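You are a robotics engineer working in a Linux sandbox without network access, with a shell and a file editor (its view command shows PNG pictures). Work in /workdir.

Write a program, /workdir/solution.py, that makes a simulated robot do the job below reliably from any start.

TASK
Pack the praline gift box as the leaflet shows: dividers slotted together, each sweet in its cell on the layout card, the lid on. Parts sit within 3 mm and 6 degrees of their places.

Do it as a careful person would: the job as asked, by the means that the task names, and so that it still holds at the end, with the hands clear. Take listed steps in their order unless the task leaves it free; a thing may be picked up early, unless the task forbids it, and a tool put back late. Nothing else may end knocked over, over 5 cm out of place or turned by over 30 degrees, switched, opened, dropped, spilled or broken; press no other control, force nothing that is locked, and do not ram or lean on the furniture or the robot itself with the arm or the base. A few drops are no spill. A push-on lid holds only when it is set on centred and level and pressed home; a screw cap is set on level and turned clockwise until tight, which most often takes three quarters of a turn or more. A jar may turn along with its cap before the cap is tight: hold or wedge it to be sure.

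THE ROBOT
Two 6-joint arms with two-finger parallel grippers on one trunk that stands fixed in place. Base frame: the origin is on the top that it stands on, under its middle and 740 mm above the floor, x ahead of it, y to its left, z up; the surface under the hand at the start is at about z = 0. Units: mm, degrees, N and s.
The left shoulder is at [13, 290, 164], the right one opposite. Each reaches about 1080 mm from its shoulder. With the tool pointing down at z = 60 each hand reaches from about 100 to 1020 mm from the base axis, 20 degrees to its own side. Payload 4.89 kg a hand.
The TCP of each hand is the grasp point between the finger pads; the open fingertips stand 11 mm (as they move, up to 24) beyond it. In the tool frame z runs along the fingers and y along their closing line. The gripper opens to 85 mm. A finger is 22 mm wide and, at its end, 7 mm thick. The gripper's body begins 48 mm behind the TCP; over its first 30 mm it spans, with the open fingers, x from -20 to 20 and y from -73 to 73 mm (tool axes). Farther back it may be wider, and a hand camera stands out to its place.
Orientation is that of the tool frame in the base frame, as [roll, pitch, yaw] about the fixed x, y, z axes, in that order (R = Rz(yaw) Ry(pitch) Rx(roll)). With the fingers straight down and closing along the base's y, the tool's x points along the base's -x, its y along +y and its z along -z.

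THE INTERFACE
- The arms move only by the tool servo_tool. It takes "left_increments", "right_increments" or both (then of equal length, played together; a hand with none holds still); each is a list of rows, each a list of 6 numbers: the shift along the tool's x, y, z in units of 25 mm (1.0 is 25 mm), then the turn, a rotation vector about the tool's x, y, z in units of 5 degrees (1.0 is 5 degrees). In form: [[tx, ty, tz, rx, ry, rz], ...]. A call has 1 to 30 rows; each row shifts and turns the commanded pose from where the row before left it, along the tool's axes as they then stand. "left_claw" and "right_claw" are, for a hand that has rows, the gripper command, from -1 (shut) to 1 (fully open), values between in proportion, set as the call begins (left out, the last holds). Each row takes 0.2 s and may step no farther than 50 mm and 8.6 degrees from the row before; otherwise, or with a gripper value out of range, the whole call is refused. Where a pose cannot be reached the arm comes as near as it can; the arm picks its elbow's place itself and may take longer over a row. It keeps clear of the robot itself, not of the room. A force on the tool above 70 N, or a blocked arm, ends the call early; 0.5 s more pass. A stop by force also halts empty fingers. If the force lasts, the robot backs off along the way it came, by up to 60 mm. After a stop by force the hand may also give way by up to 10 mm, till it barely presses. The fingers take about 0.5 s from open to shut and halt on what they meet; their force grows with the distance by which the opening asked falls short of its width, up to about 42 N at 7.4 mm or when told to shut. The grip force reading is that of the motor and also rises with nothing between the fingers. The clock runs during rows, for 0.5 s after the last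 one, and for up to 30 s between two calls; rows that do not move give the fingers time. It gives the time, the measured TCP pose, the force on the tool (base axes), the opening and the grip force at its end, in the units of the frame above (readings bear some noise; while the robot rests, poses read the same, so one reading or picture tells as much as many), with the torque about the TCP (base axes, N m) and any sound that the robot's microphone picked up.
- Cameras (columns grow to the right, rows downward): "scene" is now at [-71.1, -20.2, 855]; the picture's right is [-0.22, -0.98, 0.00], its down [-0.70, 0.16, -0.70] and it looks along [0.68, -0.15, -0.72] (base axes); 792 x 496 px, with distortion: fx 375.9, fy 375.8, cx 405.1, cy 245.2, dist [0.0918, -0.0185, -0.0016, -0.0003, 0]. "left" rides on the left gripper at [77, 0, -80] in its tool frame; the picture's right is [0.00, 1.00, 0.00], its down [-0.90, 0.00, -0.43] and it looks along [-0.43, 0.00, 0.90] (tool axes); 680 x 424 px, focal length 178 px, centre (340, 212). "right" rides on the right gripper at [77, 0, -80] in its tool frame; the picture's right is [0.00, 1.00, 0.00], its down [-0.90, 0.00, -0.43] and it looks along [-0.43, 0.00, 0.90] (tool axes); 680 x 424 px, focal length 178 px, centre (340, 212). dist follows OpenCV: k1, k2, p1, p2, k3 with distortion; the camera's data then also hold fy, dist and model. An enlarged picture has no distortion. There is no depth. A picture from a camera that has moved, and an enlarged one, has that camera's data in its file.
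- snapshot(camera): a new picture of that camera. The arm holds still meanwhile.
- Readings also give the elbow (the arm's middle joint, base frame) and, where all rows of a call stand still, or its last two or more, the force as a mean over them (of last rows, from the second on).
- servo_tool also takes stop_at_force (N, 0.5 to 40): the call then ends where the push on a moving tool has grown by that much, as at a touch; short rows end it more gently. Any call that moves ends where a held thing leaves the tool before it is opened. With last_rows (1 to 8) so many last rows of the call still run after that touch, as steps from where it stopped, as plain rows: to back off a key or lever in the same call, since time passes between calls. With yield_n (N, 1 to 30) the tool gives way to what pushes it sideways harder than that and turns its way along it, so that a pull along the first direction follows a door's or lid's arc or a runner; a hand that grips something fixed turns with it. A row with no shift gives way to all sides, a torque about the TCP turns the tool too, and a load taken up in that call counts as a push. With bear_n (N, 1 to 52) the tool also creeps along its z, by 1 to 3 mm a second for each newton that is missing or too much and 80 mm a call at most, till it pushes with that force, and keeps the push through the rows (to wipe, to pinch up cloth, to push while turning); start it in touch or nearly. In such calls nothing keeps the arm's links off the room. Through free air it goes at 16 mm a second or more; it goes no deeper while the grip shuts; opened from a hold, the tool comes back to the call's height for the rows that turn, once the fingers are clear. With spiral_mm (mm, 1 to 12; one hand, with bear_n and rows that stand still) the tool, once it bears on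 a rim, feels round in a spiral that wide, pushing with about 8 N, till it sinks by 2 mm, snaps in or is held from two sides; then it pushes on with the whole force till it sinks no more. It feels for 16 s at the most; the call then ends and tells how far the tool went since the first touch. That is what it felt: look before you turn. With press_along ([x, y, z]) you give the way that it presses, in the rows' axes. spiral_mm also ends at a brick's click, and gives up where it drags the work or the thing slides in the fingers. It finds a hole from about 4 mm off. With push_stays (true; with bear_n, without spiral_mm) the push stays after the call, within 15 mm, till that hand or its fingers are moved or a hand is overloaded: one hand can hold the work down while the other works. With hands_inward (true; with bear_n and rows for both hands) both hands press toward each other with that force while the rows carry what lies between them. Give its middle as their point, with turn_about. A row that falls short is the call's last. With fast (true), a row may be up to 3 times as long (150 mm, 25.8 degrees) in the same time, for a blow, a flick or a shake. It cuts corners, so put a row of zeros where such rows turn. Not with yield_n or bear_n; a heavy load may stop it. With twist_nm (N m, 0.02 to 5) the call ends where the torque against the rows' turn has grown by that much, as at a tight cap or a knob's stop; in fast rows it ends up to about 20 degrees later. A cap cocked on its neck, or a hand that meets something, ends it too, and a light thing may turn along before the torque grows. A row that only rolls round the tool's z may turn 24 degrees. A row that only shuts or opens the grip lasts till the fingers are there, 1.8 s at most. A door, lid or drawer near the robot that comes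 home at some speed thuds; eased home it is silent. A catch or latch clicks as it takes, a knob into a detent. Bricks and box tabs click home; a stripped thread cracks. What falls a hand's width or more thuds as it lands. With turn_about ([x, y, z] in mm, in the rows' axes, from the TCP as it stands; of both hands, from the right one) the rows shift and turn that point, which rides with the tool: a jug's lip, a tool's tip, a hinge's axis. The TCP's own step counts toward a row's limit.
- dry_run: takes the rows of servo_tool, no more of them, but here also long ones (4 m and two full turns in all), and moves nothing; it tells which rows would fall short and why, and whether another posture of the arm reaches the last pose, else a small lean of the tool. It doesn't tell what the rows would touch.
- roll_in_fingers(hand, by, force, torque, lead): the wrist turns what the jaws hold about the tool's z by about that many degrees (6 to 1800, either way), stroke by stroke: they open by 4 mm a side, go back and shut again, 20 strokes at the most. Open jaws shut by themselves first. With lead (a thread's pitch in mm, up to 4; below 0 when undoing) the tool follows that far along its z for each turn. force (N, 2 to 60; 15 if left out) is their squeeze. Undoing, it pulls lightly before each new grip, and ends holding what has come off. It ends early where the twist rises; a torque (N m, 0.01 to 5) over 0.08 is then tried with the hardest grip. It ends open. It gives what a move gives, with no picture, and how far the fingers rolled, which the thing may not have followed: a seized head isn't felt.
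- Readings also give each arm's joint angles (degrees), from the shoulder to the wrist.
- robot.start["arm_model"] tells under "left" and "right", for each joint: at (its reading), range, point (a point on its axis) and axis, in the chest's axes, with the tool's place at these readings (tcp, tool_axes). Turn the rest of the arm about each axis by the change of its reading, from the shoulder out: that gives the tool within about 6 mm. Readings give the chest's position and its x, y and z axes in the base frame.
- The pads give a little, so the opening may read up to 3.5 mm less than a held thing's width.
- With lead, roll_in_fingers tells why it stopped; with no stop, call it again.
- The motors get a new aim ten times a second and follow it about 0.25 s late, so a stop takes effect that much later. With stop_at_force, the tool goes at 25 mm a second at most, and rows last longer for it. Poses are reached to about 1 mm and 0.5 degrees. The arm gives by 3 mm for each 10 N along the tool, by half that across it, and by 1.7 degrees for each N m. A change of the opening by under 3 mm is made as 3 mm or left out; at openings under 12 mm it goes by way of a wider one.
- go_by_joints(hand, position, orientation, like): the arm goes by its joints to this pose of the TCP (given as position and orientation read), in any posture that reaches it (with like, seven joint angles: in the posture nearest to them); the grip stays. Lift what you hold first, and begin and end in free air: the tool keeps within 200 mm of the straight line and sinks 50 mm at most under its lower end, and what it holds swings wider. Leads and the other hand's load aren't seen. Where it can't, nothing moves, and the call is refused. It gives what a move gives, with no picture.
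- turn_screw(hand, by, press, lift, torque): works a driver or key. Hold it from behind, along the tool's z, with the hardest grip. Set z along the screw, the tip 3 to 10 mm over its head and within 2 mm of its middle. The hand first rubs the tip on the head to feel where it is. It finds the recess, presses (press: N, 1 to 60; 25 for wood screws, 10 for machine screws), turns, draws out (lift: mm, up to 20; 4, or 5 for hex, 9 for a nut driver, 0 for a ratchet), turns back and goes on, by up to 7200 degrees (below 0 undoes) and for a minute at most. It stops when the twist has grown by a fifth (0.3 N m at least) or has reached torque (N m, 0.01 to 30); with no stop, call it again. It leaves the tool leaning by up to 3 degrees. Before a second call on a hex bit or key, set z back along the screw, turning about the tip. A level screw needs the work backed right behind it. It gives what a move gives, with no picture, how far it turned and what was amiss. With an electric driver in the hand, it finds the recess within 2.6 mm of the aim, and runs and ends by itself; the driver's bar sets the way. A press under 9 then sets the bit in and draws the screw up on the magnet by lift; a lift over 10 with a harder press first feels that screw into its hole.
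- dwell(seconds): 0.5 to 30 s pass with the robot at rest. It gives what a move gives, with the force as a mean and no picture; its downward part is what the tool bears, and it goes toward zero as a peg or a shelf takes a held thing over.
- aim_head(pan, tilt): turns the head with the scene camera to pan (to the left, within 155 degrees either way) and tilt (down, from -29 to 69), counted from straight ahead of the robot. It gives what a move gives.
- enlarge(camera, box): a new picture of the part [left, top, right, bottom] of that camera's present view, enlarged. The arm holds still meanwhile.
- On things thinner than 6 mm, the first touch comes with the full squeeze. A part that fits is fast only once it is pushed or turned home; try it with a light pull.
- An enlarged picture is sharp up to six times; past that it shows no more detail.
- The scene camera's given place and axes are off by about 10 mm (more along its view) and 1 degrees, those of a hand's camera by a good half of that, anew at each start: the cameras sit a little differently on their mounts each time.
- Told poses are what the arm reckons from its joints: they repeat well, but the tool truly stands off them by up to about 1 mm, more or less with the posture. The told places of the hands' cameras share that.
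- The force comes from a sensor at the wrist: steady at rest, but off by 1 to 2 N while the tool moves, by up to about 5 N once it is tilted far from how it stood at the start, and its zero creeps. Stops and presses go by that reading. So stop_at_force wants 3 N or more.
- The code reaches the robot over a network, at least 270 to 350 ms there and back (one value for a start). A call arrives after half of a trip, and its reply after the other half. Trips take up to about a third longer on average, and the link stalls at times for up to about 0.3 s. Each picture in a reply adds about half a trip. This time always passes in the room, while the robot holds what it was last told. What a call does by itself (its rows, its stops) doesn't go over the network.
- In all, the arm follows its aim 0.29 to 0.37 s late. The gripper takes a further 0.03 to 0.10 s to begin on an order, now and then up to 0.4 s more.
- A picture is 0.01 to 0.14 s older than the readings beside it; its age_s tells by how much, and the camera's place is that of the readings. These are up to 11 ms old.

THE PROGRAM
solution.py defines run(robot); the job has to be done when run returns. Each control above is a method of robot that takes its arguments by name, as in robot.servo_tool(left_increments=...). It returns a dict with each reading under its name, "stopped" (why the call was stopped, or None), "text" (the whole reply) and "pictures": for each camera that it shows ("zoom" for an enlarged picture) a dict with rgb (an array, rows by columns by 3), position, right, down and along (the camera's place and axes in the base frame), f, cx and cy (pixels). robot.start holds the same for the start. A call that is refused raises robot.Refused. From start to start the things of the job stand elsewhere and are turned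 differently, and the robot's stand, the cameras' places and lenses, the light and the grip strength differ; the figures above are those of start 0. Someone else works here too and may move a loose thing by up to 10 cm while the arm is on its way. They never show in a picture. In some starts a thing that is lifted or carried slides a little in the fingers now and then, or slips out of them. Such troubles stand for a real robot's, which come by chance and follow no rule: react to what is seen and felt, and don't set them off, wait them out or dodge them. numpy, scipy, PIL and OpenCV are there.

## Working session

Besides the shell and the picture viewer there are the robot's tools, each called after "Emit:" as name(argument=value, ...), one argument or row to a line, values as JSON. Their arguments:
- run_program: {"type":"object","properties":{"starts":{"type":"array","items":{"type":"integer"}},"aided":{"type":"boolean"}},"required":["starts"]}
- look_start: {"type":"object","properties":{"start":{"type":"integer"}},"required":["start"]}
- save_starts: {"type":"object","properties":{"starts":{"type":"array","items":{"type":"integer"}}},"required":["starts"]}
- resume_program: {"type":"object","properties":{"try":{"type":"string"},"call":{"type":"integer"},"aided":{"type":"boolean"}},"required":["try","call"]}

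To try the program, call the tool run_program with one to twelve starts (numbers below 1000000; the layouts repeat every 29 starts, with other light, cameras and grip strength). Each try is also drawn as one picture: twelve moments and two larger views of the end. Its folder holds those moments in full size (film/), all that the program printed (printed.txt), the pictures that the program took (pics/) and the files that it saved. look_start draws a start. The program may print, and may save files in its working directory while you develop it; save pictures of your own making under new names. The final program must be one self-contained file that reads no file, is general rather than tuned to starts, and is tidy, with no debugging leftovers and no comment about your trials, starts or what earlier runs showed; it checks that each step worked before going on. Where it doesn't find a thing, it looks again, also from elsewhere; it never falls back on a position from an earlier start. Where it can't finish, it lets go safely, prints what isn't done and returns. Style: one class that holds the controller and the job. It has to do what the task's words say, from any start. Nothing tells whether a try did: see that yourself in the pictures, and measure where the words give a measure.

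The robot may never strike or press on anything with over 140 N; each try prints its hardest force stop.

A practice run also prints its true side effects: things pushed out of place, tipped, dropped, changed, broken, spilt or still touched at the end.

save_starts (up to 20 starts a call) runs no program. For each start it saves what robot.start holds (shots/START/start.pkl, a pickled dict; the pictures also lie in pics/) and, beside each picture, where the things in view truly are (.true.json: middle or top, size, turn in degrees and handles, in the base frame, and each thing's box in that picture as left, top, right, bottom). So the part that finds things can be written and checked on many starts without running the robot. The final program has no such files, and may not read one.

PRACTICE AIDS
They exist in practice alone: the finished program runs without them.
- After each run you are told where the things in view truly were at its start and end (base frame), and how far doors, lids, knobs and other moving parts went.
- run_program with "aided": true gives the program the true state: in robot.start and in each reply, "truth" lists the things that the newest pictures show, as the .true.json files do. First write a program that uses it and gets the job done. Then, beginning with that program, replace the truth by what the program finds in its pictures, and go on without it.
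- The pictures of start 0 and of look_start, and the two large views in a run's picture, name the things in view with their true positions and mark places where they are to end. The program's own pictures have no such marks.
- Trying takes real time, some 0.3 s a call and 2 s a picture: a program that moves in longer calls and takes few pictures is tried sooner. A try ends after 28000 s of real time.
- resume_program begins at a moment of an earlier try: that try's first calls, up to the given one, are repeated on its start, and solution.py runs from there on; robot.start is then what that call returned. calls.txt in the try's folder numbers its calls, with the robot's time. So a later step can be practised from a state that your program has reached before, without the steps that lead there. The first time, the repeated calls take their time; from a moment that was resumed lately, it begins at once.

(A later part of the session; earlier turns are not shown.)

```bash
cd /workdir; sed -n 330,620p src/d_job.py
```

```text
                continue
            seen = attempt or self.boxed(thing) or any(self.recognise(view, thing, thing.pose[:3, 3]) for view in views)
            if seen and self.measure(thing, views):
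                return views
            self.find([thing], thing.pose[:3, 3], 130, 300)
        raise Trouble(f'could not measure the {thing.name}')

    def face(self, thing, views, yaws, spans=None):
        """Turns a thing's pose by that one of the yaws at which the views show its key parts."""
        supports = np.zeros(len(yaws))
        for (k, yaw), view in product(enumerate(yaws), views):
            pose = thing.pose @ flat(0, 0, 0, yaw)
            if spans:
                pose = fit([view], thing.parts, pose, np.array([X, Y, Z, YAW]), spans, (), thing.ground).pose
            supports[k] += fit([view], thing.key, pose, np.array([X, Y]), None, [(thing.parts, pose)], GOLD).support
        thing.pose = thing.pose @ flat(0, 0, 0, yaws[supports.argmax()])
        return supports

    def find_mat(self):
        """Searches all cameras' pictures for the mat, with the hands high up at one lookout after another."""
        for hand in SIDES:
            self.use(hand)
            self.rise(max(LOOKOUT - self.underside(self.aim), 0), 45)
        for x, y in ((520, 330), (420, 520), (560, 140), (300, 300)):
            found = []
            for hand, side in SIDES.items():
                self.use(hand)
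                self.travel(hold(x, -side * y, LOOKOUT, 180), FULL_GAP)
            for camera in (*SIDES, 'scene'):
                view = view_of(self.robot.snapshot(camera=camera)['pictures'][camera])
                found += search(view, self.mat, np.array([550., 0, 0]), 700)
            best = max(found, key=lambda candidate: candidate.likeness)
            if best.likeness > self.mat.sure:
                self.mat.pose = best.pose
                return
        raise Trouble('could not find the mat')

    def choose_hand(self):
        """The hand on the mat's side does the job, and the other waits out of its way."""
        worker, idle = sorted(SIDES, key=lambda hand: norm(shoulder(hand) - self.mat.pose[:3, 3]))
        self.use(idle)
        self.travel(hold(420, -560 * SIDES[idle], LOOKOUT, 180))
        self.idle_arm = upper_arm(idle, self.pose())
        self.use(worker)

    def calibrate(self):
        """Finds how the hand camera truly sits, from views of the box from several sides."""
        box, views = self.box, []
        ahead = bearing(box.pose[:3, 3] - shoulder(self.hand))
        for aside, spin, tilt, distance in ((0, 90, 0, 200), (90, 180, 0, 190), (-90, 180, 0, 190),
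                                            (0, 180, 20, 260), (0, 270, 0, 190), (0, 215, -20, 200)):
            self.stand_over(apply(box.pose, (aside, 0, 10)), distance, ahead + spin, tilt, FULL_GAP)
            views.append(self.look(self.points([box]), 16))
        self.face(box, views[:1], (0, 90, 180, 270), UNCALIBRATED)
        for spans in (UNCALIBRATED, (2, 2)):
            outlines = []
            for view in views:
                view.pose = view.told @ self.mount
                rough = fit([view], box.parts, box.pose, np.array([X, Y, Z, YAW]), spans, (), box.ground)
                outlines += fit([view], box.parts, rough.pose, np.eye(6), None, (), box.ground).outlines
            weights = np.concatenate([edges.weight for edges in outlines])
            for scale in (20, 2, 0.4):
                x = solve(lambda x: np.concatenate([
                    misfit(edges, box.pose @ twist(x[6:]), edges.view.told @ self.mount @ twist(x[:6]))
                    for edges in outlines]), weights, 12, scale)
                self.mount, box.pose = self.mount @ twist(x[:6]), box.pose @ twist(x[6:])
        for view in views:
            view.pose = view.told @ self.mount
        box.pose = level(box.pose)
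        self.table = box.pose[2, 3] - MAT_TOP
        return all(self.measure(box, [view], 0) for view in views[::-1])

    def read_card(self):
        """Gives each praline the cell in which the card shows its colour, and sorts them row by row."""
        discs = apply(self.card.pose @ SHEET, DISCS)
        for spin in (-90, 90, -45, 45, 0):
            self.stand_over(apply(self.card.pose, (0, -140, 0)), 340, yaw_of(self.card.pose) - 90 + spin)
            view = self.look(discs, 25)
            if in_sight(view, discs, self.bodies(self.card)).all():
                break
        else:
            raise Trouble('could not read the layout card')
        seen = sample(cv2.blur(view.shades, (15, 15)), project(view, discs)[None])[0]
        printed = shades([LAYOUT[praline.name] for praline in self.pralines])
        costs = norm((seen - seen.mean(0))[:, None] - (printed - printed.mean(0)), axis=2)
        self.pralines = [self.pralines[k] for k in linear_sum_assignment(costs)[1]]
        for praline, cell in zip(self.pralines, CELLS):
            praline.place = flat(*cell, FLOOR)
        self.to_pack = [*self.dividers, *self.pralines, self.bar, self.lid]

    def measure_surfaces(self):
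        """Measures the mat, the rack and the board, which lies under the sweets and in line with the mat."""
        sweets = self.points([*self.pralines, self.bar])
        self.board.pose = flat(*np.mean([sweets.min(0), sweets.max(0)], 0)[:2], self.table, yaw_of(self.mat.pose))
        for surface in (self.board, self.mat, self.rack):
            for spin in (-90, 90, 0):
                self.stand_over(surface.pose[:3, 3], 300, yaw_of(self.box.pose) + spin)
                if self.measure(surface, [self.look(self.points([surface]), 50)], 45):
                    break

    def survey(self):
        self.find_mat()
        self.choose_hand()
        self.find([self.box], self.mat.pose[:3, 3], 110, 420)
        view = self.look(self.points([self.box]), 25)
        self.measure(self.box, [view])
        self.face(self.box, [view], (0, 90, 180, 270), UNCALIBRATED)
        middle = self.box.pose[:3, 3]
        self.find([self.card, self.leaflet], middle, 600, 420)
        for _ in range(3):
            if self.calibrate():
                break
            self.mount = np.eye(4)
            self.find([self.box], middle, 130, 300)
        else:
            raise Trouble('could not calibrate the hand camera')
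        self.mat.pose[2, 3] = self.table
        self.find([self.card, self.leaflet, self.mat, self.rack, self.lid], middle, 560, 380)
        brightest = self.pralines[:3]
        self.find(brightest, middle, 340, 380)
        among_sweets = np.median([praline.pose[:3, 3] for praline in brightest], axis=0)
        self.read_card()
        for praline in brightest:
            praline.pose = None
        self.find([*self.pralines, self.bar], among_sweets, 150, 280)
        self.measure_surfaces()
        self.find(self.dividers, self.rack.pose[:3, 3], 90, 240)

    # ------------------------------------------------------------ picking and placing

    def opening(self, thing):
        return thing.width + (12 if thing.soft else 18)

    def best_grip(self, thing):
        """The tool's pose in the thing's frame that leaves most room at both ends, for the arm and the fingers."""
        options, grips = grips_of(thing)
        poses = np.array([raised(end, lift) @ grips for end in (thing.pose, self.goal(thing)) for lift in (0, 45)])
        room = np.min([clearance(self.hand, each, self.obstacles(thing)) for each in poses], axis=0)
        height = self.relief_without(thing, thing.pose[:3, 3], 100)
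        free = sum(sunk(fingers(self.opening(thing), margin), poses[0], height).max(1) < 0 for margin in (0, 2, 4, 6))
        worth = (np.minimum(room, ROOM) + 5 * free - 0.02 * abs(posture(self.hand, poses[0]).roll)
                 - abs(options) @ [0.15, 0, 0, 0.4] - 100 * (room < LEAST_ROOM) - 100 * (free == 0))
        best = worth.argmax()
        return Bag(pose=grips[best], room=room[best], clear=free[best] > 0 and room[best] >= LEAST_ROOM)

    def slides(self):
        """Ways to slide the lid by a spot near its rim, each with the pose in which the lid trails after it."""
        lid, others = self.lid, self.points(self.known(self.lid))
        others = others[others[:, 2] < lid.height]

        def overlap(pose):
            return (LID_HALF - abs(apply(inv(pose), others)[:, :2])).min(1).max()

        spots = [np.r_[(LID_HALF - 11) * side, LID_TOP] for side in product((-1, 0, 1), repeat=2)]
        spots.sort(key=lambda spot: norm(apply(lid.pose, spot) - shoulder(self.hand)))
        allowed = max(overlap(lid.pose), 0) + 2
        for spot, heading in product(spots[:3], range(0, 360, 15)):
            pose, start, step = lid.pose, apply(lid.pose, spot), turn([0, 0, heading]) @ [15, 0, 0]
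            for end in start + np.arange(1, 10)[:, None] * step:
                swing = np.degrees(np.cross(pose[:3, :3] @ spot, step)[2] / LID_TRAIL ** 2)
                pose = flat(*end, yaw_of(pose) + swing) @ frame(-spot)
                if overlap(pose) > allowed:
                    break
                yield Bag(start=start, end=end, pose=pose)

    def plan_slide(self):
        """The tool's first and last pose for the slide that brings the lid's bow best within reach."""
        obstacles, grips = self.obstacles(self.lid), grips_of(self.lid)[1]
        slides, best = list(self.slides()), Bag(worth=-np.inf)
        for slide in slides:
            room = clearance(self.hand, slide.pose @ grips[::2], obstacles).max()
            slide.worth = min(room, ROOM + 10) - 0.05 * norm(slide.end - slide.start)
        for slide in sorted(slides, key=lambda slide: -slide.worth)[:60]:
            outward = bearing(slide.start - shoulder(self.hand))
            tools = np.array([press(outward + spin, lean) for spin in range(-40, 41, 10) for lean in range(20, 51, 5)])
            room = np.min([clearance(self.hand, frame(point) @ tools, obstacles)
                           for point in np.linspace(slide.start, slide.end, 4)], axis=0)
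            slide.worth += 3 * min(room.max() - 2 * LEAST_ROOM, 0)
            if room.max() > 0 and slide.worth > best.worth:
                best, tool = slide, tools[room.argmax()]
        if best.worth == -np.inf:
            raise Trouble('the lid is out of reach')
        return frame(best.start) @ tool, frame(best.end) @ tool, best.pose

    def draw_in_lid(self):
        """Slides a lid that lies out of reach towards the arm, with the shut fingertips pressed on its top."""
        first, last, pose = self.plan_slide()
        self.travel(raised(first, 25), 0)
        if not self.measure(self.lid, [self.look(self.points([self.lid]))], 0):
            raise Trouble('the lid has moved')
        self.drag(first, last, 4)
        self.lid.pose = pose

    def drag(self, first, last, force):
        """Sets the shut fingertips down at the first pose, and draws them to the last while they press."""
        self.go(raised(first, 7), 10)
        self.lower(11, 1, 3)
        way = sweep(self.hand, self.aim, frame((last - first)[:3, 3]) @ self.aim, 5)
        self.follow([self.aim] * 3 + way, bear_n=force, press_along=(-self.aim[2, :3]).tolist())
        self.aim = self.pose()
        self.rise(30, 10)

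    def holding(self, thing):
        firm = self.reading('grip_force') > (2.5 if thing.soft else 0.5)
        return firm and self.reading('finger_gap') > 0.6 * thing.width

    def reach_for(self, thing, grip, opening):
        """Brings the open fingers down round the thing, to the grip's pose in its frame."""
        over = self.points([thing])[:, 2].max() + 18 - fingertips(thing.pose @ grip)
        self.travel(raised(thing.pose @ grip, over), opening)
        view = self.look(self.points([thing]))
        if slant(thing.pose) < UPRIGHT and not self.measure(thing, [view], 0):
            raise Trouble(f'the {thing.name} has moved')
        self.settle(raised(thing.pose @ grip, over - 12), (1, 0.4, 1, 9, 9, 0.5))
        depth = self.pose()[2, 3] - (thing.pose @ grip)[2, 3]
        if self.lower(depth, 3) < depth - 2:
            raise Trouble(f'the fingers met something over the {thing.name}')

    def squeeze(self, thing, width):
        self.grip(width - SWEET_SQUEEZE if thing.soft else 0)

    def lift(self, thing, in_hand):
        if not self.holding(thing):
            raise Trouble(f'the fingers missed the {thing.name}')
        thing.in_hand, self.held = in_hand, thing
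        self.rise(12, 4)

    def pick(self, thing, views):
        if thing.key and not thing.fallen and self.face(thing, views, (0, 180)).max() < 0.4:
            raise Trouble(f'could not see the notches of the {thing.name}')
        grip = self.best_grip(thing)
        if not grip.clear:
            raise Trouble(f'the {thing.name} is out of reach')
        self.reach_for(thing, grip.pose, self.opening(thing))
        self.squeeze(thing, thing.width)
        self.lift(thing, inv(grip.pose @ twist(offset(thing.pose @ grip.pose, self.pose()) * (X + Z + PITCH))))

    def measure_held(self, view):
        """Notes how the held thing now sits in the fingers."""
        thing, tool = self.held, self.pose()
        if not self.holding(thing):
            raise Trouble(f'the {thing.name} slipped out')
        moves, spans = (np.eye(6), (5, 1.5)) if thing is self.lid else (Y[None], None)
        result = fit([view], moved(thing.in_hand, thing.parts), tool, moves, spans, self.bodies(thing), CREAM)
        if result.support > BORNE_OUT:
            thing.in_hand = inv(tool) @ result.pose @ thing.in_hand

    def align(self, thing, height):
        """Brings the held thing to the height over its place, until a picture shows it there."""
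        leeway = np.array([0.7, 0.7, 1.5, 9, 9, 9] if thing.soft else [0.5, 0.4, 1.5, 9, 9, 0.3])
        for attempt in range(8):
            view = self.look(self.points([self.box]))
            if thing is not self.lid and not self.measure(self.box, [view], 3):
                return False
            self.measure_held(view)
            tool = raised(self.goal(thing), height) @ inv(thing.in_hand)
            if (abs(offset(tool, self.pose())) < leeway * (1 + attempt / 8)).all():
                break
            self.settle(tool, 0.8 * leeway)
        return True

    def set_down(self, thing, goal, drop=0):
        """Lowers the held thing to the goal, or to the drop height over it, and lets go if it came that far."""
        depth = (self.pose() @ thing.in_hand - goal)[2, 3] - drop
        left = depth - self.lower(depth + (0 if drop else 3), 1, 6)
        if thing in self.dividers and 2 < left < 9:
            left -= self.lower(left + 3, 1, FIRM_PUSH)
        if left > 3:
            self.rise(depth - left, 4)
            if thing in self.dividers and left > 17:
                raise Trouble(f'the {thing.name} has slid in the fingers')
            return False
        thing.pose, thing.fallen = goal, False
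        self.release(thing.width + (5 if thing.soft else 13))
        return True

    def release(self, gap):
        self.held = None
        self.grip(gap)
        self.follow(sweep(self.hand, self.aim, raised(self.aim, 30), 10))

    def check_box_beside_lid(self, height):
        """Measures the box with the held lid drawn aside, as it hides the box once it is over it."""
        tool = raised(self.goal(self.lid), height) @ inv(self.lid.in_hand)
        self.travel(frame(-45 * unit(tool[:3, 0] * [1, 1, 0])) @ tool)
        if not self.measure(self.box, [self.look(self.points([self.box]))], 3):
            self.locate(self.box)

    def place(self, thing):
        entry = 23 if thing in self.dividers else 29
        for _ in range(3):
```

```bash
cd /workdir; sed -n 620,900p src/d_job.py
```

```text
        for _ in range(3):
            if thing is self.lid:
                self.check_box_beside_lid(entry + 10)
            tool = self.goal(thing) @ inv(thing.in_hand)
            self.travel(raised(tool, entry))
            drop = self.box.pose[2, 3] + DIVIDER_TOP + 1 - fingertips(tool) if thing.soft else 0
            if not self.align(thing, entry):
                self.locate(self.box)
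            elif self.set_down(thing, self.goal(thing), drop):
                return
        raise Trouble(f'the {thing.name} did not go all the way down')

    def in_place(self, thing):
        error = offset(self.goal(thing), thing.pose)
        turned = abs(error[5]) - np.degrees(0.6 / thing.radius)         # less what the pictures can't resolve
        return norm(error[:2]) < 2.5 and abs(error[2]) < 3 and turned < 5 and slant(thing.pose) < 4

    # ------------------------------------------------------------ setting up what has fallen

    def plan_rescue(self, thing):
        """The grip on a thing that lies anyhow from which it can be stood nearest to upright, if there is any."""
        middle, obstacles, plans = apply(thing.pose, thing.patches.middle), self.everything(thing), []
        height = self.relief_without(thing, middle, 130)
        shifts = (0, -0.3, 0.3, -0.6, 0.6, -0.85, 0.85) if thing.radius > 20 else (0,)
        for axis, width in closing_axes(thing):
            closing = thing.pose[:3, :3] @ axis
            if abs(closing[2]) > 0.7:
                continue
            tilt = turn(np.degrees(np.arcsin(closing[2])) * unit(np.cross(UP, closing)))
            squared = about(middle, tilt[None])[0] @ thing.pose        # as the pads will turn it
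            spread = max(np.ptp(apply(thing.pose, thing.core) @ unit(closing * [1, 1, 0])), width)
            for shift, lean, spare in product(shifts, range(LEANS[0], LEANS[1] + 1, 5), (12, 4)):
                tool = hold(0, 0, 0, bearing(closing) - 90, lean)
                tool[:3, 3] = middle + shift * thing.radius * squared[:3, 0] - (FINGERTIP - 3) * tool[:3, 2]
                tool = raised(tool, max(sunk(fingers(spread + spare), tool[None], height).max() + 0.7, 0))
                in_hand = inv(tool) @ squared
                sure = bite(thing, in_hand, 1.5)
                if sure.share > 0 and sure.narrowing < min(3.5, width):
                    rank = min([stance.rank for stance in stances(thing, in_hand)], default=np.inf)
                    worth = 10 * np.log(sure.share) + 0.5 * spare - 15 * abs(shift) - 0.1 * abs(lean) - 100 * rank
                    plans.append(Bag(tool=tool, in_hand=in_hand, opening=spread + spare, width=width, worth=worth))
        return self.best_plan(plans, obstacles)

    def best_plan(self, plans, obstacles):
        """The plan of most worth among those whose tool pose the arm can take."""
        plans = [plan for plan in plans if plan.worth > -np.inf]
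        rooms = clearance(self.hand, [plan.tool for plan in plans], obstacles) if plans else []
        for plan, room in zip(plans, rooms):
            plan.worth += min(room, ROOM) if room > LEAST_ROOM else -np.inf
        for plan in sorted(plans, key=lambda plan: -plan.worth)[:30]:
            if plan.worth > -np.inf and self.way_to(plan.tool).room > 0:
                return plan
        return None

    def take_by_edges(self, thing):
        """Takes a divider that lies flat by its long edges, if there is room for that."""
        height, plans = self.relief_without(thing, thing.pose[:3, 3], 130), []
        downward = frame(rotation=turn([90 * np.sign(thing.pose[2, 1]), 0, 0]))
        for shift, aside, yaw in product(np.linspace(-1, 1, 15), (0, -1.2, 1.2), (0, 180)):
            tool = (thing.pose @ frame(thing.patches.middle + (shift * thing.radius, 0, aside)) @ downward
                    @ flat(0, 0, 1 - FINGERTIP, yaw))
            if sunk(fingers(CELL_GAP), tool[None], height).max() < 1.8:
                worth = -30 * abs(shift) - 8 * abs(aside) - 0.01 * abs(offset(self.aim, tool)[5])
                plans.append(Bag(tool=tool, worth=worth))
        plan = self.best_plan(plans, self.everything(thing))
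        if plan:
            self.reach_for(thing, inv(thing.pose) @ plan.tool, CELL_GAP)
            self.move([raised(self.pose(), -1)] * 3)
            self.grip(EDGE_GRIP)
            self.lift(thing, inv(plan.tool) @ thing.pose)
            self.topple(thing)
        return plan

    def topple(self, thing):
        """Points the hand upward and opens it a little, so that the divider falls flat on the lower finger."""
        outward, plans = bearing(self.aim[:3, 3] - shoulder(self.hand)), []
        for far, z, spin, roll in product((0, 100, 200, 300), range(260, 500, 60), range(-60, 61, 20), (90, 270)):
            tool = (flat(*self.aim[:2, 3], z, outward) @ flat(far, 0, 0, spin)
                    @ frame(rotation=turn([0, 75, 0])) @ flat(0, 0, 0, roll))
            if (tool @ thing.in_hand)[2, 2] > 0:
                plans.append(Bag(tool=tool, worth=-0.05 * (far + z + abs(spin))))
        plan = self.best_plan(plans, self.obstacles())
        if not plan or not self.holding(thing):
            raise Trouble(f'could not turn the {thing.name} up')
        self.travel(plan.tool)
        self.follow([self.aim] * 5, CELL_GAP - 1)
        self.grip(0)
        fall = turn(90 * np.cross(UP, thing.in_hand[:3, 2]))
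        thing.in_hand = frame((thing.in_hand[0, 3], 0, FINGERTIP - 0.5), fall @ thing.in_hand[:3, :3])

    def take_from_cell(self, thing):
        """Centres a praline in its cell by a pinch over the dividers, and then takes it as deep as the fingers fit."""
        local = inv(self.box.pose) @ thing.pose
        middle = apply(local, thing.patches.middle)
        cell = min(CELLS, key=lambda cell: norm(middle[:2] - cell))
        if thing not in self.pralines or abs(middle[:2] - cell).max() > 10 or middle[2] > DIVIDER_TOP:
            return None
        plans = []
        for yaw in range(0, 360, 90):
            tool = hold(*cell, DIVIDER_TOP + 0.7, yaw)
            worth = abs((middle[:2] - cell) @ tool[:2, 1]) - 30 * abs(local[:3, 2] @ tool[:3, 1])
            plans.append(Bag(tool=self.box.pose @ tool, worth=worth))
        plan = self.best_plan(plans, self.obstacles())
        if plan:
            self.reach_for(thing, inv(thing.pose) @ plan.tool, 44)
            astray = (plan.tool[:3, 3] - apply(thing.pose, thing.patches.middle)) @ plan.tool[:3, 1]
            thing.pose = frame(astray * plan.tool[:3, 1]) @ thing.pose
            in_hand = inv(self.pose()) @ thing.pose
            self.squeeze(thing, pinched_width(thing, in_hand, thing.width))
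            if not self.holding(thing):
                self.grip(CELL_GAP)
                self.lower(5, 1, 3)
                in_hand = inv(self.pose()) @ thing.pose
                self.squeeze(thing, min(pinched_width(thing, in_hand, thing.width), CELL_GAP))
            self.lift(thing, in_hand)
        return plan

    def way_out(self, thing, height):
        """The shift that brings a thing onto the most even ground without its running into anything."""
        points, best = apply(thing.pose, thing.core[:300]), Bag(cost=np.inf)
        points[:, 2] = np.maximum(points[:, 2], height(points)) + 2.5
        for heading in yaw_of(self.box.pose) + np.arange(0, 360, 30):
            shifts = np.array([frame(turn([0, 0, heading]) @ [far, 0, 0]) for far in range(6, 46, 3)])
            blocked = np.maximum.accumulate((sunk(points, shifts, height) > 0).mean(1) > 0.01)
            ground = sunk(widened(points * [1, 1, 0], 14), shifts, height)
            uneven = (abs(ground - np.median(ground, axis=1)[:, None]) > 1.5).mean(1)
            lengthwise = abs(unit(shifts[0, :3, 3]) @ thing.pose[:3, 0]) * (thing.radius > 20)
            costs = uneven + blocked + 0.1 * (lengthwise + self.random.random()) + 0.001 * np.arange(len(shifts))
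            if costs.min() < best.cost:
                best = Bag(cost=costs.min(), shift=shifts[costs.argmin(), :3, 3])
        return best.shift

    def rake(self, thing):
        """Draws a thing that the fingers can't get round towards the open; it follows their shut tips half way."""
        middle, points = apply(thing.pose, thing.patches.middle), apply(thing.pose, thing.core[:300])
        height, plans = self.relief_without(thing, middle, 150), []
        shift = self.way_out(thing, height)
        for spot, yaw in product(points[:100], yaw_of(thing.pose) + np.arange(0, 360, 90)):
            under = norm(points[:, :2] - spot[:2], axis=1) < 6
            tool, strokes = hold(*spot[:2], points[under, 2].max(), yaw), np.linspace(0, min(2, 36 / norm(shift)), 7)
            clear = sunk(fingers(0), np.array([frame(k * shift) @ tool for k in strokes]), height).max(1) < 0
            stroke = strokes[np.cumprod(clear).sum() - 1] * shift
            if clear[:3].all():
                worth = norm(stroke) - norm((spot + stroke / 4 - middle)[:2]) - 0.01 * abs(offset(self.aim, tool)[5])
                plans.append(Bag(tool=tool, stroke=stroke, worth=worth))
        plan = self.best_plan(plans, self.obstacles())
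        if not plan:
            raise Trouble(f'could not get at the {thing.name}')
        self.travel(raised(plan.tool, 12), 0)
        self.look(self.points([thing]))
        self.drag(plan.tool, frame(plan.stroke) @ plan.tool, 6 if thing.soft else 9)
        thing.pose = frame(plan.stroke / 2) @ thing.pose

    def set_up(self, thing):
        """Brings a thing that lies anyhow or is hemmed in one step nearer to standing upright in the open."""
        thing.fallen = True
        if not thing.soft and abs(thing.pose[2, 1]) > 0.7:
            plan = self.take_by_edges(thing)
        elif plan := self.plan_rescue(thing):
            self.reach_for(thing, inv(thing.pose) @ plan.tool, plan.opening)
            self.squeeze(thing, pinched_width(thing, plan.in_hand, plan.width))
            self.lift(thing, plan.in_hand)
        else:
            plan = self.take_from_cell(thing)
        if plan:
            self.let_go()
        else:
            self.rake(thing)

    def free_spots(self, thing, standing, margin):
        """Poses on the mat, the board and the rack that leave this margin round the standing thing, nearest first."""
        height = self.relief_without(thing, self.box.pose[:3, 3], 400)
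        foot, grid = apply(standing, thing.core[:80]) * [1, 1, 0], range(-105, 106, 15)
        spots = np.array([base.pose @ flat(x, y, base.height, yaw) for base in (self.mat, self.board, self.rack)
                          for x, y, yaw in product(grid, grid, range(0, 360, 30))])
        spots = spots[abs(sunk(foot, spots, height)).max(1) < 0.8]
        spots = spots[sunk(widened(foot, margin), spots, height).max(1, initial=0) < 0.8]
        return spots[np.argsort(norm((spots - self.aim)[:, :2, 3], axis=1))[:1000]]

    def resting_place(self, thing):
        """The tool's pose that stands the held thing on a free spot nearby, where it can be taken again."""
        obstacles = self.everything(thing)
        for stance, margin in product(stances(thing, thing.in_hand), (26, 16, 4)):
            standing = stance.tool @ thing.in_hand
            spots = self.free_spots(thing, standing, margin)
            if thing.soft and slant(standing) > 45:
                next_grips = [hold(0, 0, 2, bearing(standing[:, 2]) + 180 * (lean > 0), lean) for lean in (-30, 60)]
            else:
                next_grips = [hold(0, 0, thing.grips[0][1], yaw) for yaw in (0, 180)]
            if len(spots):
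                rooms = np.max([clearance(self.hand, spots @ grip, obstacles) for grip in next_grips], axis=0)
                plans = [Bag(tool=raised(tool, 6), worth=min(room, ROOM) - norm(offset(self.aim, tool)) / 12)
                         for tool, room in zip(spots @ stance.tool, rooms) if room > LEAST_ROOM]
                if plan := self.best_plan(plans, obstacles):
                    return plan.tool
        return None

    def let_go(self):
        """Puts down what the hand still holds, and draws the hand up. A divider is pressed square as it lands."""
        thing = self.held
        if thing is None:
            return self.release(self.reading('finger_gap') + 10)
        tool = self.resting_place(thing) if self.holding(thing) else None
        if tool is not None:
            self.follow(self.way_to(raised(tool, 6)).poses)
        if self.holding(thing):
            self.lower(self.underside(self.aim) - self.table + 3, 1, FIRM_PUSH if thing in self.dividers else 4)
        thing.pose, thing.fallen = self.pose() @ thing.in_hand, thing is not self.lid
        if not self.holding(thing):
            thing.pose = flat(*thing.pose[:2, 3], self.table + thing.foot, yaw_of(thing.pose))
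        self.release(self.reading('finger_gap') + (12 if thing.soft else 26))

    # ------------------------------------------------------------ packing

    def left_to_pack(self):
        return [thing for thing in self.to_pack if thing not in self.packed]

    def confirm(self, thing):
        """Measures the thing, and counts it as packed if it is in its place."""
        views = self.locate(thing)
        if self.in_place(thing):
            self.packed.append(thing)
        return views

    def ready_for_lid(self):
        """Looks over all that is packed, and more closely at whatever seems out of place."""
        views = self.locate(self.box)
        for thing in list(self.packed):
            if not (self.measure(thing, views, 3) and self.in_place(thing)):
                self.packed.remove(thing)
                self.confirm(thing)
        return self.left_to_pack() == [self.lid]

    def advance(self, thing):
        """Takes the next step that brings a thing to its place."""
        views = self.confirm(thing)
        if thing in self.packed:
            return
        grip = self.best_grip(thing)
        if thing is not self.lid and not (grip.clear and slant(thing.pose) < UPRIGHT):
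            self.set_up(thing)
        elif thing is self.lid and grip.room < 1.5 * LEAST_ROOM:
            self.draw_in_lid()
        elif thing is self.lid and norm(offset(self.box.pose, thing.pose)[:2]) < LID_HALF.sum():
            self.pick(thing, views)         # it sits askew, and may have shifted what is under it
            self.let_go()
        elif thing is not self.lid or self.ready_for_lid():
            self.pick(thing, views)
            self.place(thing)

    def work_on(self, thing):
        thing.tries += 1
        if thing.tries > TRIES:
            raise Trouble(f'the {thing.name} would not go into its place')
        try:
            self.advance(thing)
        except Trouble as trouble:
            print(f'Trying again: {trouble}.')
            thing.fallen = thing is not self.lid
            self.let_go()

    def run(self):
        try:
            self.survey()
            while self.left_to_pack():
                self.work_on(self.left_to_pack()[0])
            self.rise(80)
            print('The box is packed and its lid is on.')
        except (Trouble, self.robot.Refused) as trouble:
            print(f'Gave up: {trouble}. Not packed: {", ".join(thing.name for thing in self.left_to_pack())}.')


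def run(robot):
    Packer(robot).run()
```

```bash
cd /workdir; cat src/b_vision.py
```

```text
# ---------------------------------------------------------------- shapes

UNKNOWN = (np.nan,) * 3     # the colour of a part that only hides others


def solid(points, colour):
    """A convex part: its face planes, and its edges with the two faces that meet there."""
    hull = ConvexHull(points)
    planes, face = np.unique(hull.equations.round(5), axis=0, return_inverse=True)
    edges, sides = [], []
    for i, (corners, neighbours) in enumerate(zip(hull.simplices, hull.neighbors)):
        for k, j in enumerate(neighbours):
            if i < j and planes[face[i], :3] @ planes[face[j], :3] < 0.9999:
                edges.append(hull.points[np.delete(corners, k)])
                sides.append((face[i], face[j]))
    middle = hull.points.mean(0)
    return Bag(points=hull.points, planes=planes, edges=np.array(edges), sides=np.array(sides), colour=colour,
               middle=middle, radius=norm(hull.points - middle, axis=1).max())


def block(xs, ys, zs, colour):
    return solid(list(product(xs, ys, zs)), colour)


def slab(length, width, top, colour, bottom=0):
    return block((-length / 2, length / 2), (-width / 2, width / 2), (bottom, top), colour)


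def lathe(profile, colour, sides=24):
    """A part that is turned round z from (radius, height) pairs."""
    angles = np.arange(sides) * 2 * np.pi / sides
    return solid([(r * np.cos(a), r * np.sin(a), z) for r, z in profile for a in angles], colour)


def moved(pose, parts):
    return [solid(apply(pose, part.points), part.colour) for part in parts]


def cast(eye, rays, bodies, ground):
    """Depth, normal and colour of what each ray meets among the bodies, which are (parts, pose) pairs."""
    depth, squares = np.full(len(rays), np.inf), dot(rays, rays)
    normal, colour = np.tile(UP, (len(rays), 1)), np.tile(np.array(ground, float), (len(rays), 1))
    for parts, pose in bodies:
        origin, directions = apply(inv(pose), eye), rays @ pose[:3, :3]
        for part in parts:
            middle = part.middle - origin
            close = np.flatnonzero(middle @ middle - (directions @ middle) ** 2 / squares < part.radius ** 2)
            rate = directions[close] @ part.planes[:, :3].T
            rate[abs(rate) < 1e-9] = 1e-9
            crossing = -(part.planes[:, :3] @ origin + part.planes[:, 3]) / rate
            entry = np.where(rate < 0, crossing, -np.inf)
            near = entry.max(1)
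            hit = (near > 0) & (near < depth[close]) & (near < np.where(rate > 0, crossing, np.inf).min(1))
            depth[close[hit]], colour[close[hit]] = near[hit], part.colour
            normal[close[hit]] = part.planes[entry[hit].argmax(1), :3] @ pose[:3, :3].T
    return Bag(depth=depth, normal=normal, colour=colour, lit=colour * lighting(normal[:, 2:]))


def lighting(upwardness):
    return 0.62 + 0.38 * upwardness


def skin(parts, ground, margin, count=6000):
    """Points and colours that a thing and the ground round it show from above."""
    corners = np.vstack([part.points for part in parts])
    spots = np.random.default_rng(0).uniform(corners.min(0) - margin, corners.max(0) + margin, (count, 3))
    eye = 1e5 * UP
    rays = spots * [1, 1, 0] - eye
    met = cast(eye, rays, [(parts, np.eye(4))], ground)
    return eye + rays * np.minimum(met.depth, 1)[:, None], met.lit


# ---------------------------------------------------------------- pictures

EXPOSURE = 1.45     # brings the models' colours up to a picture whose bright parts are 1


def tones(rgb):
    """Brightness and two colour ratios; edges are measured in these."""
    r, g, b = np.moveaxis(np.asarray(rgb, np.float32), -1, 0)
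    grey = (r + g + b) / 3
    return np.stack([grey, 0.6 * (r - g) / (grey + 0.06), 0.6 * ((r + g) / 2 - b) / (grey + 0.06)], -1)


def shades(rgb):
    """Logarithmic brightness and colour, whose differences don't change with exposure or colour cast."""
    r, g, b = np.moveaxis(np.log(np.asarray(rgb, np.float32) + 0.07), -1, 0)
    return np.stack([(r + g + b) / 3, 1.5 * (r - g), 1.3 * ((r + g) / 2 - b)], -1)


def view_of(picture, mount=np.eye(4)):
    axes = Rotation.from_matrix(np.c_[picture['right'], picture['down'], picture['along']])
    told = frame(picture['position'], axes.as_matrix())
    rgb = cv2.GaussianBlur(picture['rgb'].astype(np.float32), (0, 0), 0.7)
    return Bag(told=told, pose=told @ mount, fingers=[], size=np.array(rgb.shape[1::-1]),
               tones=tones(rgb / np.percentile(rgb.mean(-1), 85)), shades=shades(rgb / 255),
               focal=np.array([picture['f'], picture.get('fy', picture['f'])]),
               centre=np.array([picture['cx'], picture['cy']]) - 0.5, distortion=picture.get('dist'))


def project(view, points, pose=None):
    local = apply(inv(view.pose if pose is None else pose), points)
    x, y = np.moveaxis(local[..., :2] / np.maximum(local[..., 2:], 1e-3), -1, 0)
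    if view.distortion is not None:
        k1, k2, p1, p2, k3 = view.distortion
        r = np.minimum(x * x + y * y, 3)
        gain = 1 + r * (k1 + r * (k2 + r * k3))
        x, y = x * gain + 2 * p1 * x * y + p2 * (r + 2 * x * x), y * gain + 2 * p2 * x * y + p1 * (r + 2 * y * y)
    return np.stack([x, y], -1) * view.focal + view.centre


def inside(view, pixels):
    return ((pixels > 2) & (pixels < view.size - 3)).all(-1)


def sample(image, pixels):
    """The image's values at a two-dimensional array of pixels."""
    return cv2.remap(image, pixels.astype(np.float32), None, cv2.INTER_LINEAR, borderMode=cv2.BORDER_REPLICATE)


# ---------------------------------------------------------------- finding a thing by its colours

def marks_of(parts, ground, margin, count=140):
    """Points of every colour that a thing and the ground round it show from above; rare colours get a fair share."""
    points, colours = skin(parts, ground, margin)
    _, hues, areas = np.unique(unit(colours).round(3), axis=0, return_inverse=True, return_counts=True)
    shares = (count * areas ** 0.4 / (areas ** 0.4).sum()).astype(int)
    return np.vstack([points[hues.ravel() == hue][:share] for hue, share in enumerate(shares)])


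def expected_shades(thing, pose, eye, bodies):
    """What the eye should see of the bodies at the thing's marks, blurred by the step of the search."""
    jitter = np.array(list(product((-0.7, 0, 0.7), (-0.7, 0, 0.7), (0,)))) * thing.step
    rays = apply(pose, thing.marks + jitter[:, None]).reshape(-1, 3) - eye
    return shades(cast(eye, rays, bodies, thing.ground).lit).reshape(len(jitter), -1, 3).mean(0)


def blurred_shades(view, thing, point):
    pixels_per_step = thing.step * view.focal[0] / norm(point - view.pose[:3, 3])
    return cv2.GaussianBlur(view.shades, (0, 0), 0.5 * pixels_per_step)


def scan(view, thing, centre, reach, yaws):
    """How well the thing's look from above agrees with the view, for each yaw and each place of a grid."""
    step, image = thing.step, blurred_shades(view, thing, centre)
    half, border = int(np.ceil(reach / step)), int(norm(thing.marks[:, :2], axis=1).max() / step) + 1
    axis = np.arange(-half - border, half + border + 1) * step
    grid = centre + np.stack(np.meshgrid(axis, axis, 0, indexing='ij'), -1)[:, :, 0]
    heights, backdrop, layers = np.round(thing.marks[:, 2] / step) * step, np.median(image, axis=(0, 1)), {}
    for height in set(heights):
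        pixels = project(view, grid + height * UP)
        layer = (sample(image, pixels) - backdrop) * inside(view, pixels)[..., None]
        layers[height] = np.stack([*np.moveaxis(layer, -1, 0), dot(layer, layer)])
    expected = expected_shades(thing, np.eye(4), 1e5 * UP, [(thing.looks, np.eye(4))])
    span, scores = 2 * half + 1, []
    expected -= expected.mean(0)
    for yaw in yaws:
        cells = np.round(apply(flat(0, 0, 0, yaw), thing.marks)[:, :2] / step).astype(int) + border
        sums, agreed = np.zeros((4, span, span), np.float32), np.zeros((3, span, span), np.float32)
        for (i, j), height, shade in zip(cells, heights, expected):
            seen = layers[height][:, i:i + span, j:j + span]
            sums += seen
            agreed += seen[:3] * shade[:, None, None]
        spread = sums[3] - (sums[:3] ** 2).sum(0) / len(cells)
        scores.append(2 * agreed.sum(0) / (spread + (expected ** 2).sum()))
    return np.array(scores), grid[border:-border, border:-border]


def in_sight(view, points, others):
    eye = view.pose[:3, 3]
    return (cast(eye, points - eye, [*others, *view.fingers], UNKNOWN).depth > 1) & inside(view, project(view, points))


def compare(view, thing, pose, others=()):
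    """The pose near the given one at which the thing looks most like the view, and that likeness, up to 1."""
    eye, shown = view.pose[:3, 3], in_sight(view, apply(pose, thing.marks) + 8 * UP, others)
    if shown.mean() < 0.3:
        return Bag(pose=pose, likeness=0)
    image = blurred_shades(view, thing, pose[:3, 3])
    for size in (1, 0.5, 0.25):
        without = expected_shades(thing, pose, eye, others)[shown]
        expected = expected_shades(thing, pose, eye, [(thing.looks, pose), *others])[shown] - without
        shifts = np.linspace(-2, 2, 5) * size * thing.step
        yaws = np.degrees(shifts / thing.radius) if thing.period > 1 else [0]
        poses = [pose @ flat(x, y, 0, yaw) for x, y, yaw in product(shifts, shifts, yaws)]
        seen = sample(image, project(view, np.array([apply(near, thing.marks[shown]) for near in poses]))) - without
        seen, expected = seen - seen.mean(1, keepdims=True), expected - expected.mean(0)
        scores = 2 * (seen * expected).sum((1, 2)) / (seen ** 2 + expected ** 2 + 1e-4).sum((1, 2))
        pose = poses[scores.argmax()]
    return Bag(pose=pose, likeness=scores.max() * min(1, 0.2 + shown.mean()))




# ---------------------------------------------------------------- measuring a thing by its edges

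def outline(view, parts, pose, others, ground, spacing=2.):
    """Points on the edges that a thing should show in the view, with the change of tone across each.

    That change is given twice, as what lies behind the edge may be lit or in shadow.
    """
    eye = view.pose[:3, 3]
    local_eye, points, directions = apply(inv(pose), eye), [], []
    for part in parts:
        facing = (part.planes[:, :3] @ local_eye + part.planes[:, 3] > 0)[part.sides]
        normals = part.planes[part.sides, :3]
        crease = facing.all(1) & (dot(normals[:, 0], normals[:, 1]) < 0.75)
        for start, end in part.edges[(facing[:, 0] != facing[:, 1]) | crease]:
            count = int(np.clip(round(norm(end - start) / spacing), 3 if len(part.edges) <= 12 else 1, 40))
            points.append(start + (np.arange(count)[:, None] + 0.5) / count * (end - start))
            directions.append(np.tile(unit(end - start), (count, 1)))
    points, directions = np.vstack(points), np.vstack(directions) @ pose[:3, :3].T
    world = apply(pose, points)
    aside = 0.25 * unit(np.cross(world - eye, directions))
    bodies = [(parts, pose), *others, *view.fingers]
    a, b = (cast(eye, world + s * aside - eye, bodies, ground) for s in (1, -1))
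    pixels = project(view, world)
    along = project(view, world + 0.1 * directions) - pixels
    normal = unit(along[:, ::-1] * [1, -1])
    across = dot(project(view, world + aside) - pixels, normal)
    behind = np.where(a.depth > b.depth, 1, 0)[:, None]
    contrast = np.stack([tones(EXPOSURE * a.lit * light ** behind) - tones(EXPOSURE * b.lit * light ** (1 - behind))
                         for light in (1, 0.5)], 2)
    unhidden = (1 - np.maximum(a.depth, b.depth)) * norm(world - eye, axis=1) < 1
    strength = norm(contrast, axis=1, keepdims=True)
    keep = inside(view, pixels) & unhidden & (strength[:, 0, 0] > 0.08) & (norm(along, axis=1) > 0.1 * abs(across))
    return Bag(view=view, points=points[keep], pixels=pixels[keep], contrast=(contrast / strength.clip(0.1))[keep],
               normal=(normal * np.sign(across)[:, None])[keep], scale=abs(across[keep]) / 0.25)


def responses(edges, reach, steps):
    """Pixel offsets across each edge point, and how strongly the expected change of tone shows there."""
    offsets = np.linspace(-reach, reach, steps) * edges.scale[:, None]
    normal = edges.normal[:, None]
    pixels = edges.pixels[:, None] + offsets[..., None] * normal
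    across = normal * np.maximum(0.8, offsets[:, 1] - offsets[:, 0])[:, None, None]
    along = normal[..., ::-1] * [1, -1] * np.minimum(0.5 * edges.scale, 2.5)[:, None, None]
    change = sum(s * sample(edges.view.tones, pixels + k * along + s * across) for k in (-1, 0, 1) for s in (1, -1))
    return offsets, (change / 3 @ edges.contrast).max(2) * inside(edges.view, pixels)


def match(edges, reach):
    """Notes for each edge point where the picture shows it, and how clearly."""
    offsets, response = responses(edges, reach + 0.3, 41)
    middle = response[:, 1:-1]
    peaks = middle * ((middle >= response[:, :-2]) & (middle > response[:, 2:]))
    nearness = np.exp(-0.5 * (offsets[:, 1:-1] / edges.scale[:, None] / reach) ** 2)
    rows, best = np.arange(len(peaks)), (peaks * nearness).argmax(1)
    a, b, c = (response[rows, best + k] for k in range(3))
    fraction = np.clip((a - c) / np.minimum(2 * (a - 2 * b + c), -1e-6), -0.5, 0.5)
    shift = offsets[rows, best + 1] + fraction * (offsets[:, 1] - offsets[:, 0])
    edges.found = edges.pixels + shift[:, None] * edges.normal
    edges.weight = np.clip((peaks[rows, best] - 0.015) / 0.06, 0, 1)
    return edges


def misfit(edges, pose, camera=None):
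    """By how many mm the thing's edges at this pose miss those that were matched."""
    return dot(project(edges.view, apply(pose, edges.points), camera) - edges.found, edges.normal) / edges.scale


def vote(edges, pose, moves, spans, grain=0.8):
    """The pose, within the spans of the given moves, at which most edge points meet an edge of the picture."""
    edges.found = edges.pixels
    slopes = np.stack([misfit(edges, pose @ twist(0.01 * move)) / 0.01 for move in moves], 1)
    strides = grain / np.maximum(np.percentile(abs(slopes), 90, axis=0), 0.05)
    axes = [np.linspace(-span, span, 2 * int(np.ceil(span / stride)) + 1) for span, stride in zip(spans, strides)]
    grid = np.stack(np.meshgrid(*axes), -1).reshape(-1, len(axes)).astype(np.float32)
    reach = (abs(slopes) @ spans).max() + grain
    steps = 2 * int(2 * reach / grain) + 1
    support = cv2.dilate(np.tanh(responses(edges, reach, steps)[1] / 0.12).astype(np.float32), np.ones((1, 2)))
    score = np.zeros(len(grid), np.float32)
    for slope, row in zip((slopes * (steps - 1) / 2 / reach).astype(np.float32), support):
        score += row[(grid @ slope + (steps + 1) / 2).astype(np.int32).clip(0, steps - 1)]
    return pose @ twist(grid[score.argmax()] @ moves)


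def solve(residuals, weights, count, scale, rounds=4):
    """Least squares in which residuals far beyond the scale count for little."""
    x = np.zeros(count)
    for _ in range(rounds):
        r = residuals(x)
        slopes = np.stack([(residuals(x + 0.01 * e) - r) / 0.01 for e in np.eye(count)], 1)
        w = weights / (1 + (r / scale) ** 2) ** 2
        x -= np.linalg.solve(slopes.T @ (slopes * w[:, None]) + 0.01 * np.eye(count), slopes.T @ (w * r) + 0.01 * x)
    return x


def borne_out(edges, pose):
    """Which of the edge points the picture shows where they should be."""
    return (edges.weight > 0.3) & (abs(misfit(edges, pose)) < 0.3 + 0.7 / edges.scale)


def support_of(edges, pose, moves):
    """The share of the edges that the picture shows, of those across the thing or those along it, whichever is less."""
    error, shown = misfit(edges, pose), borne_out(edges, pose)
    telling = [(misfit(edges, pose @ twist(move)) - error) ** 2 for move in moves if move[:2].any()]
    return min(shown @ weights / (weights.sum() + 1) for weights in telling)


def adjust(outlines, pose, moves, scale):
    """The pose, reached by the given moves, that brings the edges closest to where they were matched."""
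    weights = np.concatenate([edges.weight for edges in outlines])
    steps = solve(lambda x: np.concatenate([misfit(edges, pose @ twist(x @ moves)) for edges in outlines]),
                  weights, len(moves), scale)
    return pose @ twist(steps @ moves)


def fit(views, parts, pose, moves, spans, others, ground):
    """Fits a thing's edges to the views by the given moves, after a vote over the spans of the first ones."""
    if spans:
        edges = outline(views[0], parts, pose, others, ground, 3.)
        if len(edges.points) > 8:
            pose = vote(edges, pose, moves[:len(spans)], np.array(spans, float))
    for reach in (1.2, 0.8, 0.5):
        outlines = [outline(view, parts, pose, others, ground) for view in views]
        outlines = [edges for edges in outlines if len(edges.points) >= 8]
        if len(outlines) < min(len(views), 2):
            return Bag(pose=pose, support=0, outlines=[])
        pose = adjust([match(edges, reach) for edges in outlines], pose, moves, reach)
    return Bag(pose=pose, support=np.mean([support_of(edges, pose, moves) for edges in outlines]), outlines=outlines)


def triangulate(views, parts, pose, moves, spans, others, ground):
    """Fits a thing that may stand at any height and slant: to each view by itself, and then to all."""
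    singles = [fit([view], parts, pose, moves[:5], spans, others, ground) for view in views]
    outlines = [edges for single in singles for edges in single.outlines]
    if len(outlines) < len(views):
        return Bag(pose=pose, support=0)
    for scale in (20, 2):
        pose = adjust(outlines, pose, moves, scale)
    return fit(views, parts, pose, moves, None, others, ground)


# ---------------------------------------------------------------- searching by colours and edges

BORNE_OUT = 0.45        # the share of a thing's edges that has to show


def spans_of(thing, reach):
    """How far in x, y and, unless it is round, in yaw a thing is looked for."""
    return (reach, reach, 3 + 20 * reach / thing.radius)[:3 if thing.period > 1 else 2]


def examine(view, thing, pose, others):
    """The thing's best pose near the given one; it is sure if both its colours and its edges show there."""
    found, spans = compare(view, thing, pose, others), spans_of(thing, 12)
    edges = Bag(pose=found.pose, support=0)
    if found.likeness > thing.sure - 0.2:
        edges = fit([view], thing.parts, found.pose, np.array([X, Y, YAW][:len(spans)]), spans, others, thing.ground)
    return Bag(pose=edges.pose if edges.support > BORNE_OUT else found.pose, likeness=found.likeness,
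               worth=found.likeness + edges.support, sure=found.likeness > thing.sure and edges.support > BORNE_OUT)


def search(view, thing, centre, reach, taken=(), others=(), count=8):
    """The thing's likeliest poses within reach of the centre, away from the points that other things take."""
    stride = np.degrees(2 * thing.step / thing.radius)
    yaws = np.linspace(0, thing.period, int(np.ceil(thing.period / stride)), endpoint=False)
    scores, grid = scan(view, thing, centre, reach, yaws)
    if len(taken):
        scores[:, KDTree(taken[:, :2]).query(grid[..., :2])[0] < 10] = -1
    found = []
    while len(found) < (count if any(each.sure for each in found) else 5 * count):
        k, i, j = np.unravel_index(scores.argmax(), scores.shape)
        found.append(examine(view, thing, flat(*grid[i, j], yaws[k]), others))
        alike = (abs(wrap(yaws - yaws[k], thing.period)) < 3 * stride) | (found[-1].likeness == 0)
        scores[alike[:, None, None] & (norm(grid - grid[i, j], axis=2) < 6 * thing.step)] = -1
    return sorted(found, key=lambda each: -each.worth)


def search_rim(view, box, centre, reach, others):
    """The box's likeliest poses, found by its bright rim, which shows whatever lies in the box or shades it."""
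    pitch, found = 1.5, []
    half = np.round(box.rim[:2] / pitch).astype(int)
    axis = np.arange(-reach - box.radius, reach + box.radius, pitch)
    grid = np.stack(np.meshgrid(axis, axis, 0, indexing='ij'), -1)[:, :, 0]
    for yaw in range(0, 180, 2):
        plane, score = flat(*centre, yaw), 0
        light = sample(view.shades, project(view, apply(plane, grid + box.rim[2] * UP)))[..., 0]
        for k in (0, 1):
            ridge = light - np.maximum(np.roll(light, 2, k), np.roll(light, -2, k))
            sides = uniform_filter1d(ridge.clip(0, 0.08), 2 * half[1 - k], 1 - k).clip(0) ** 0.5
            score = score + np.roll(sides, half[k], k) + np.roll(sides, -half[k], k)
        found.append(Bag(score=score.max(), pose=plane @ frame(grid.reshape(-1, 3)[score.argmax()])))
    fits = [fit([view], box.parts, candidate.pose, np.array([X, Y, Z, YAW]), (3, 3, 8, 3), others, box.ground)
            for candidate in sorted(found, key=lambda candidate: -candidate.score)[:4]]
    return [Bag(pose=flat(*each.pose[:2, 3], centre[2], yaw_of(each.pose)), likeness=each.support,
                sure=each.support > box.sure) for each in sorted(fits, key=lambda each: -each.support)]
```

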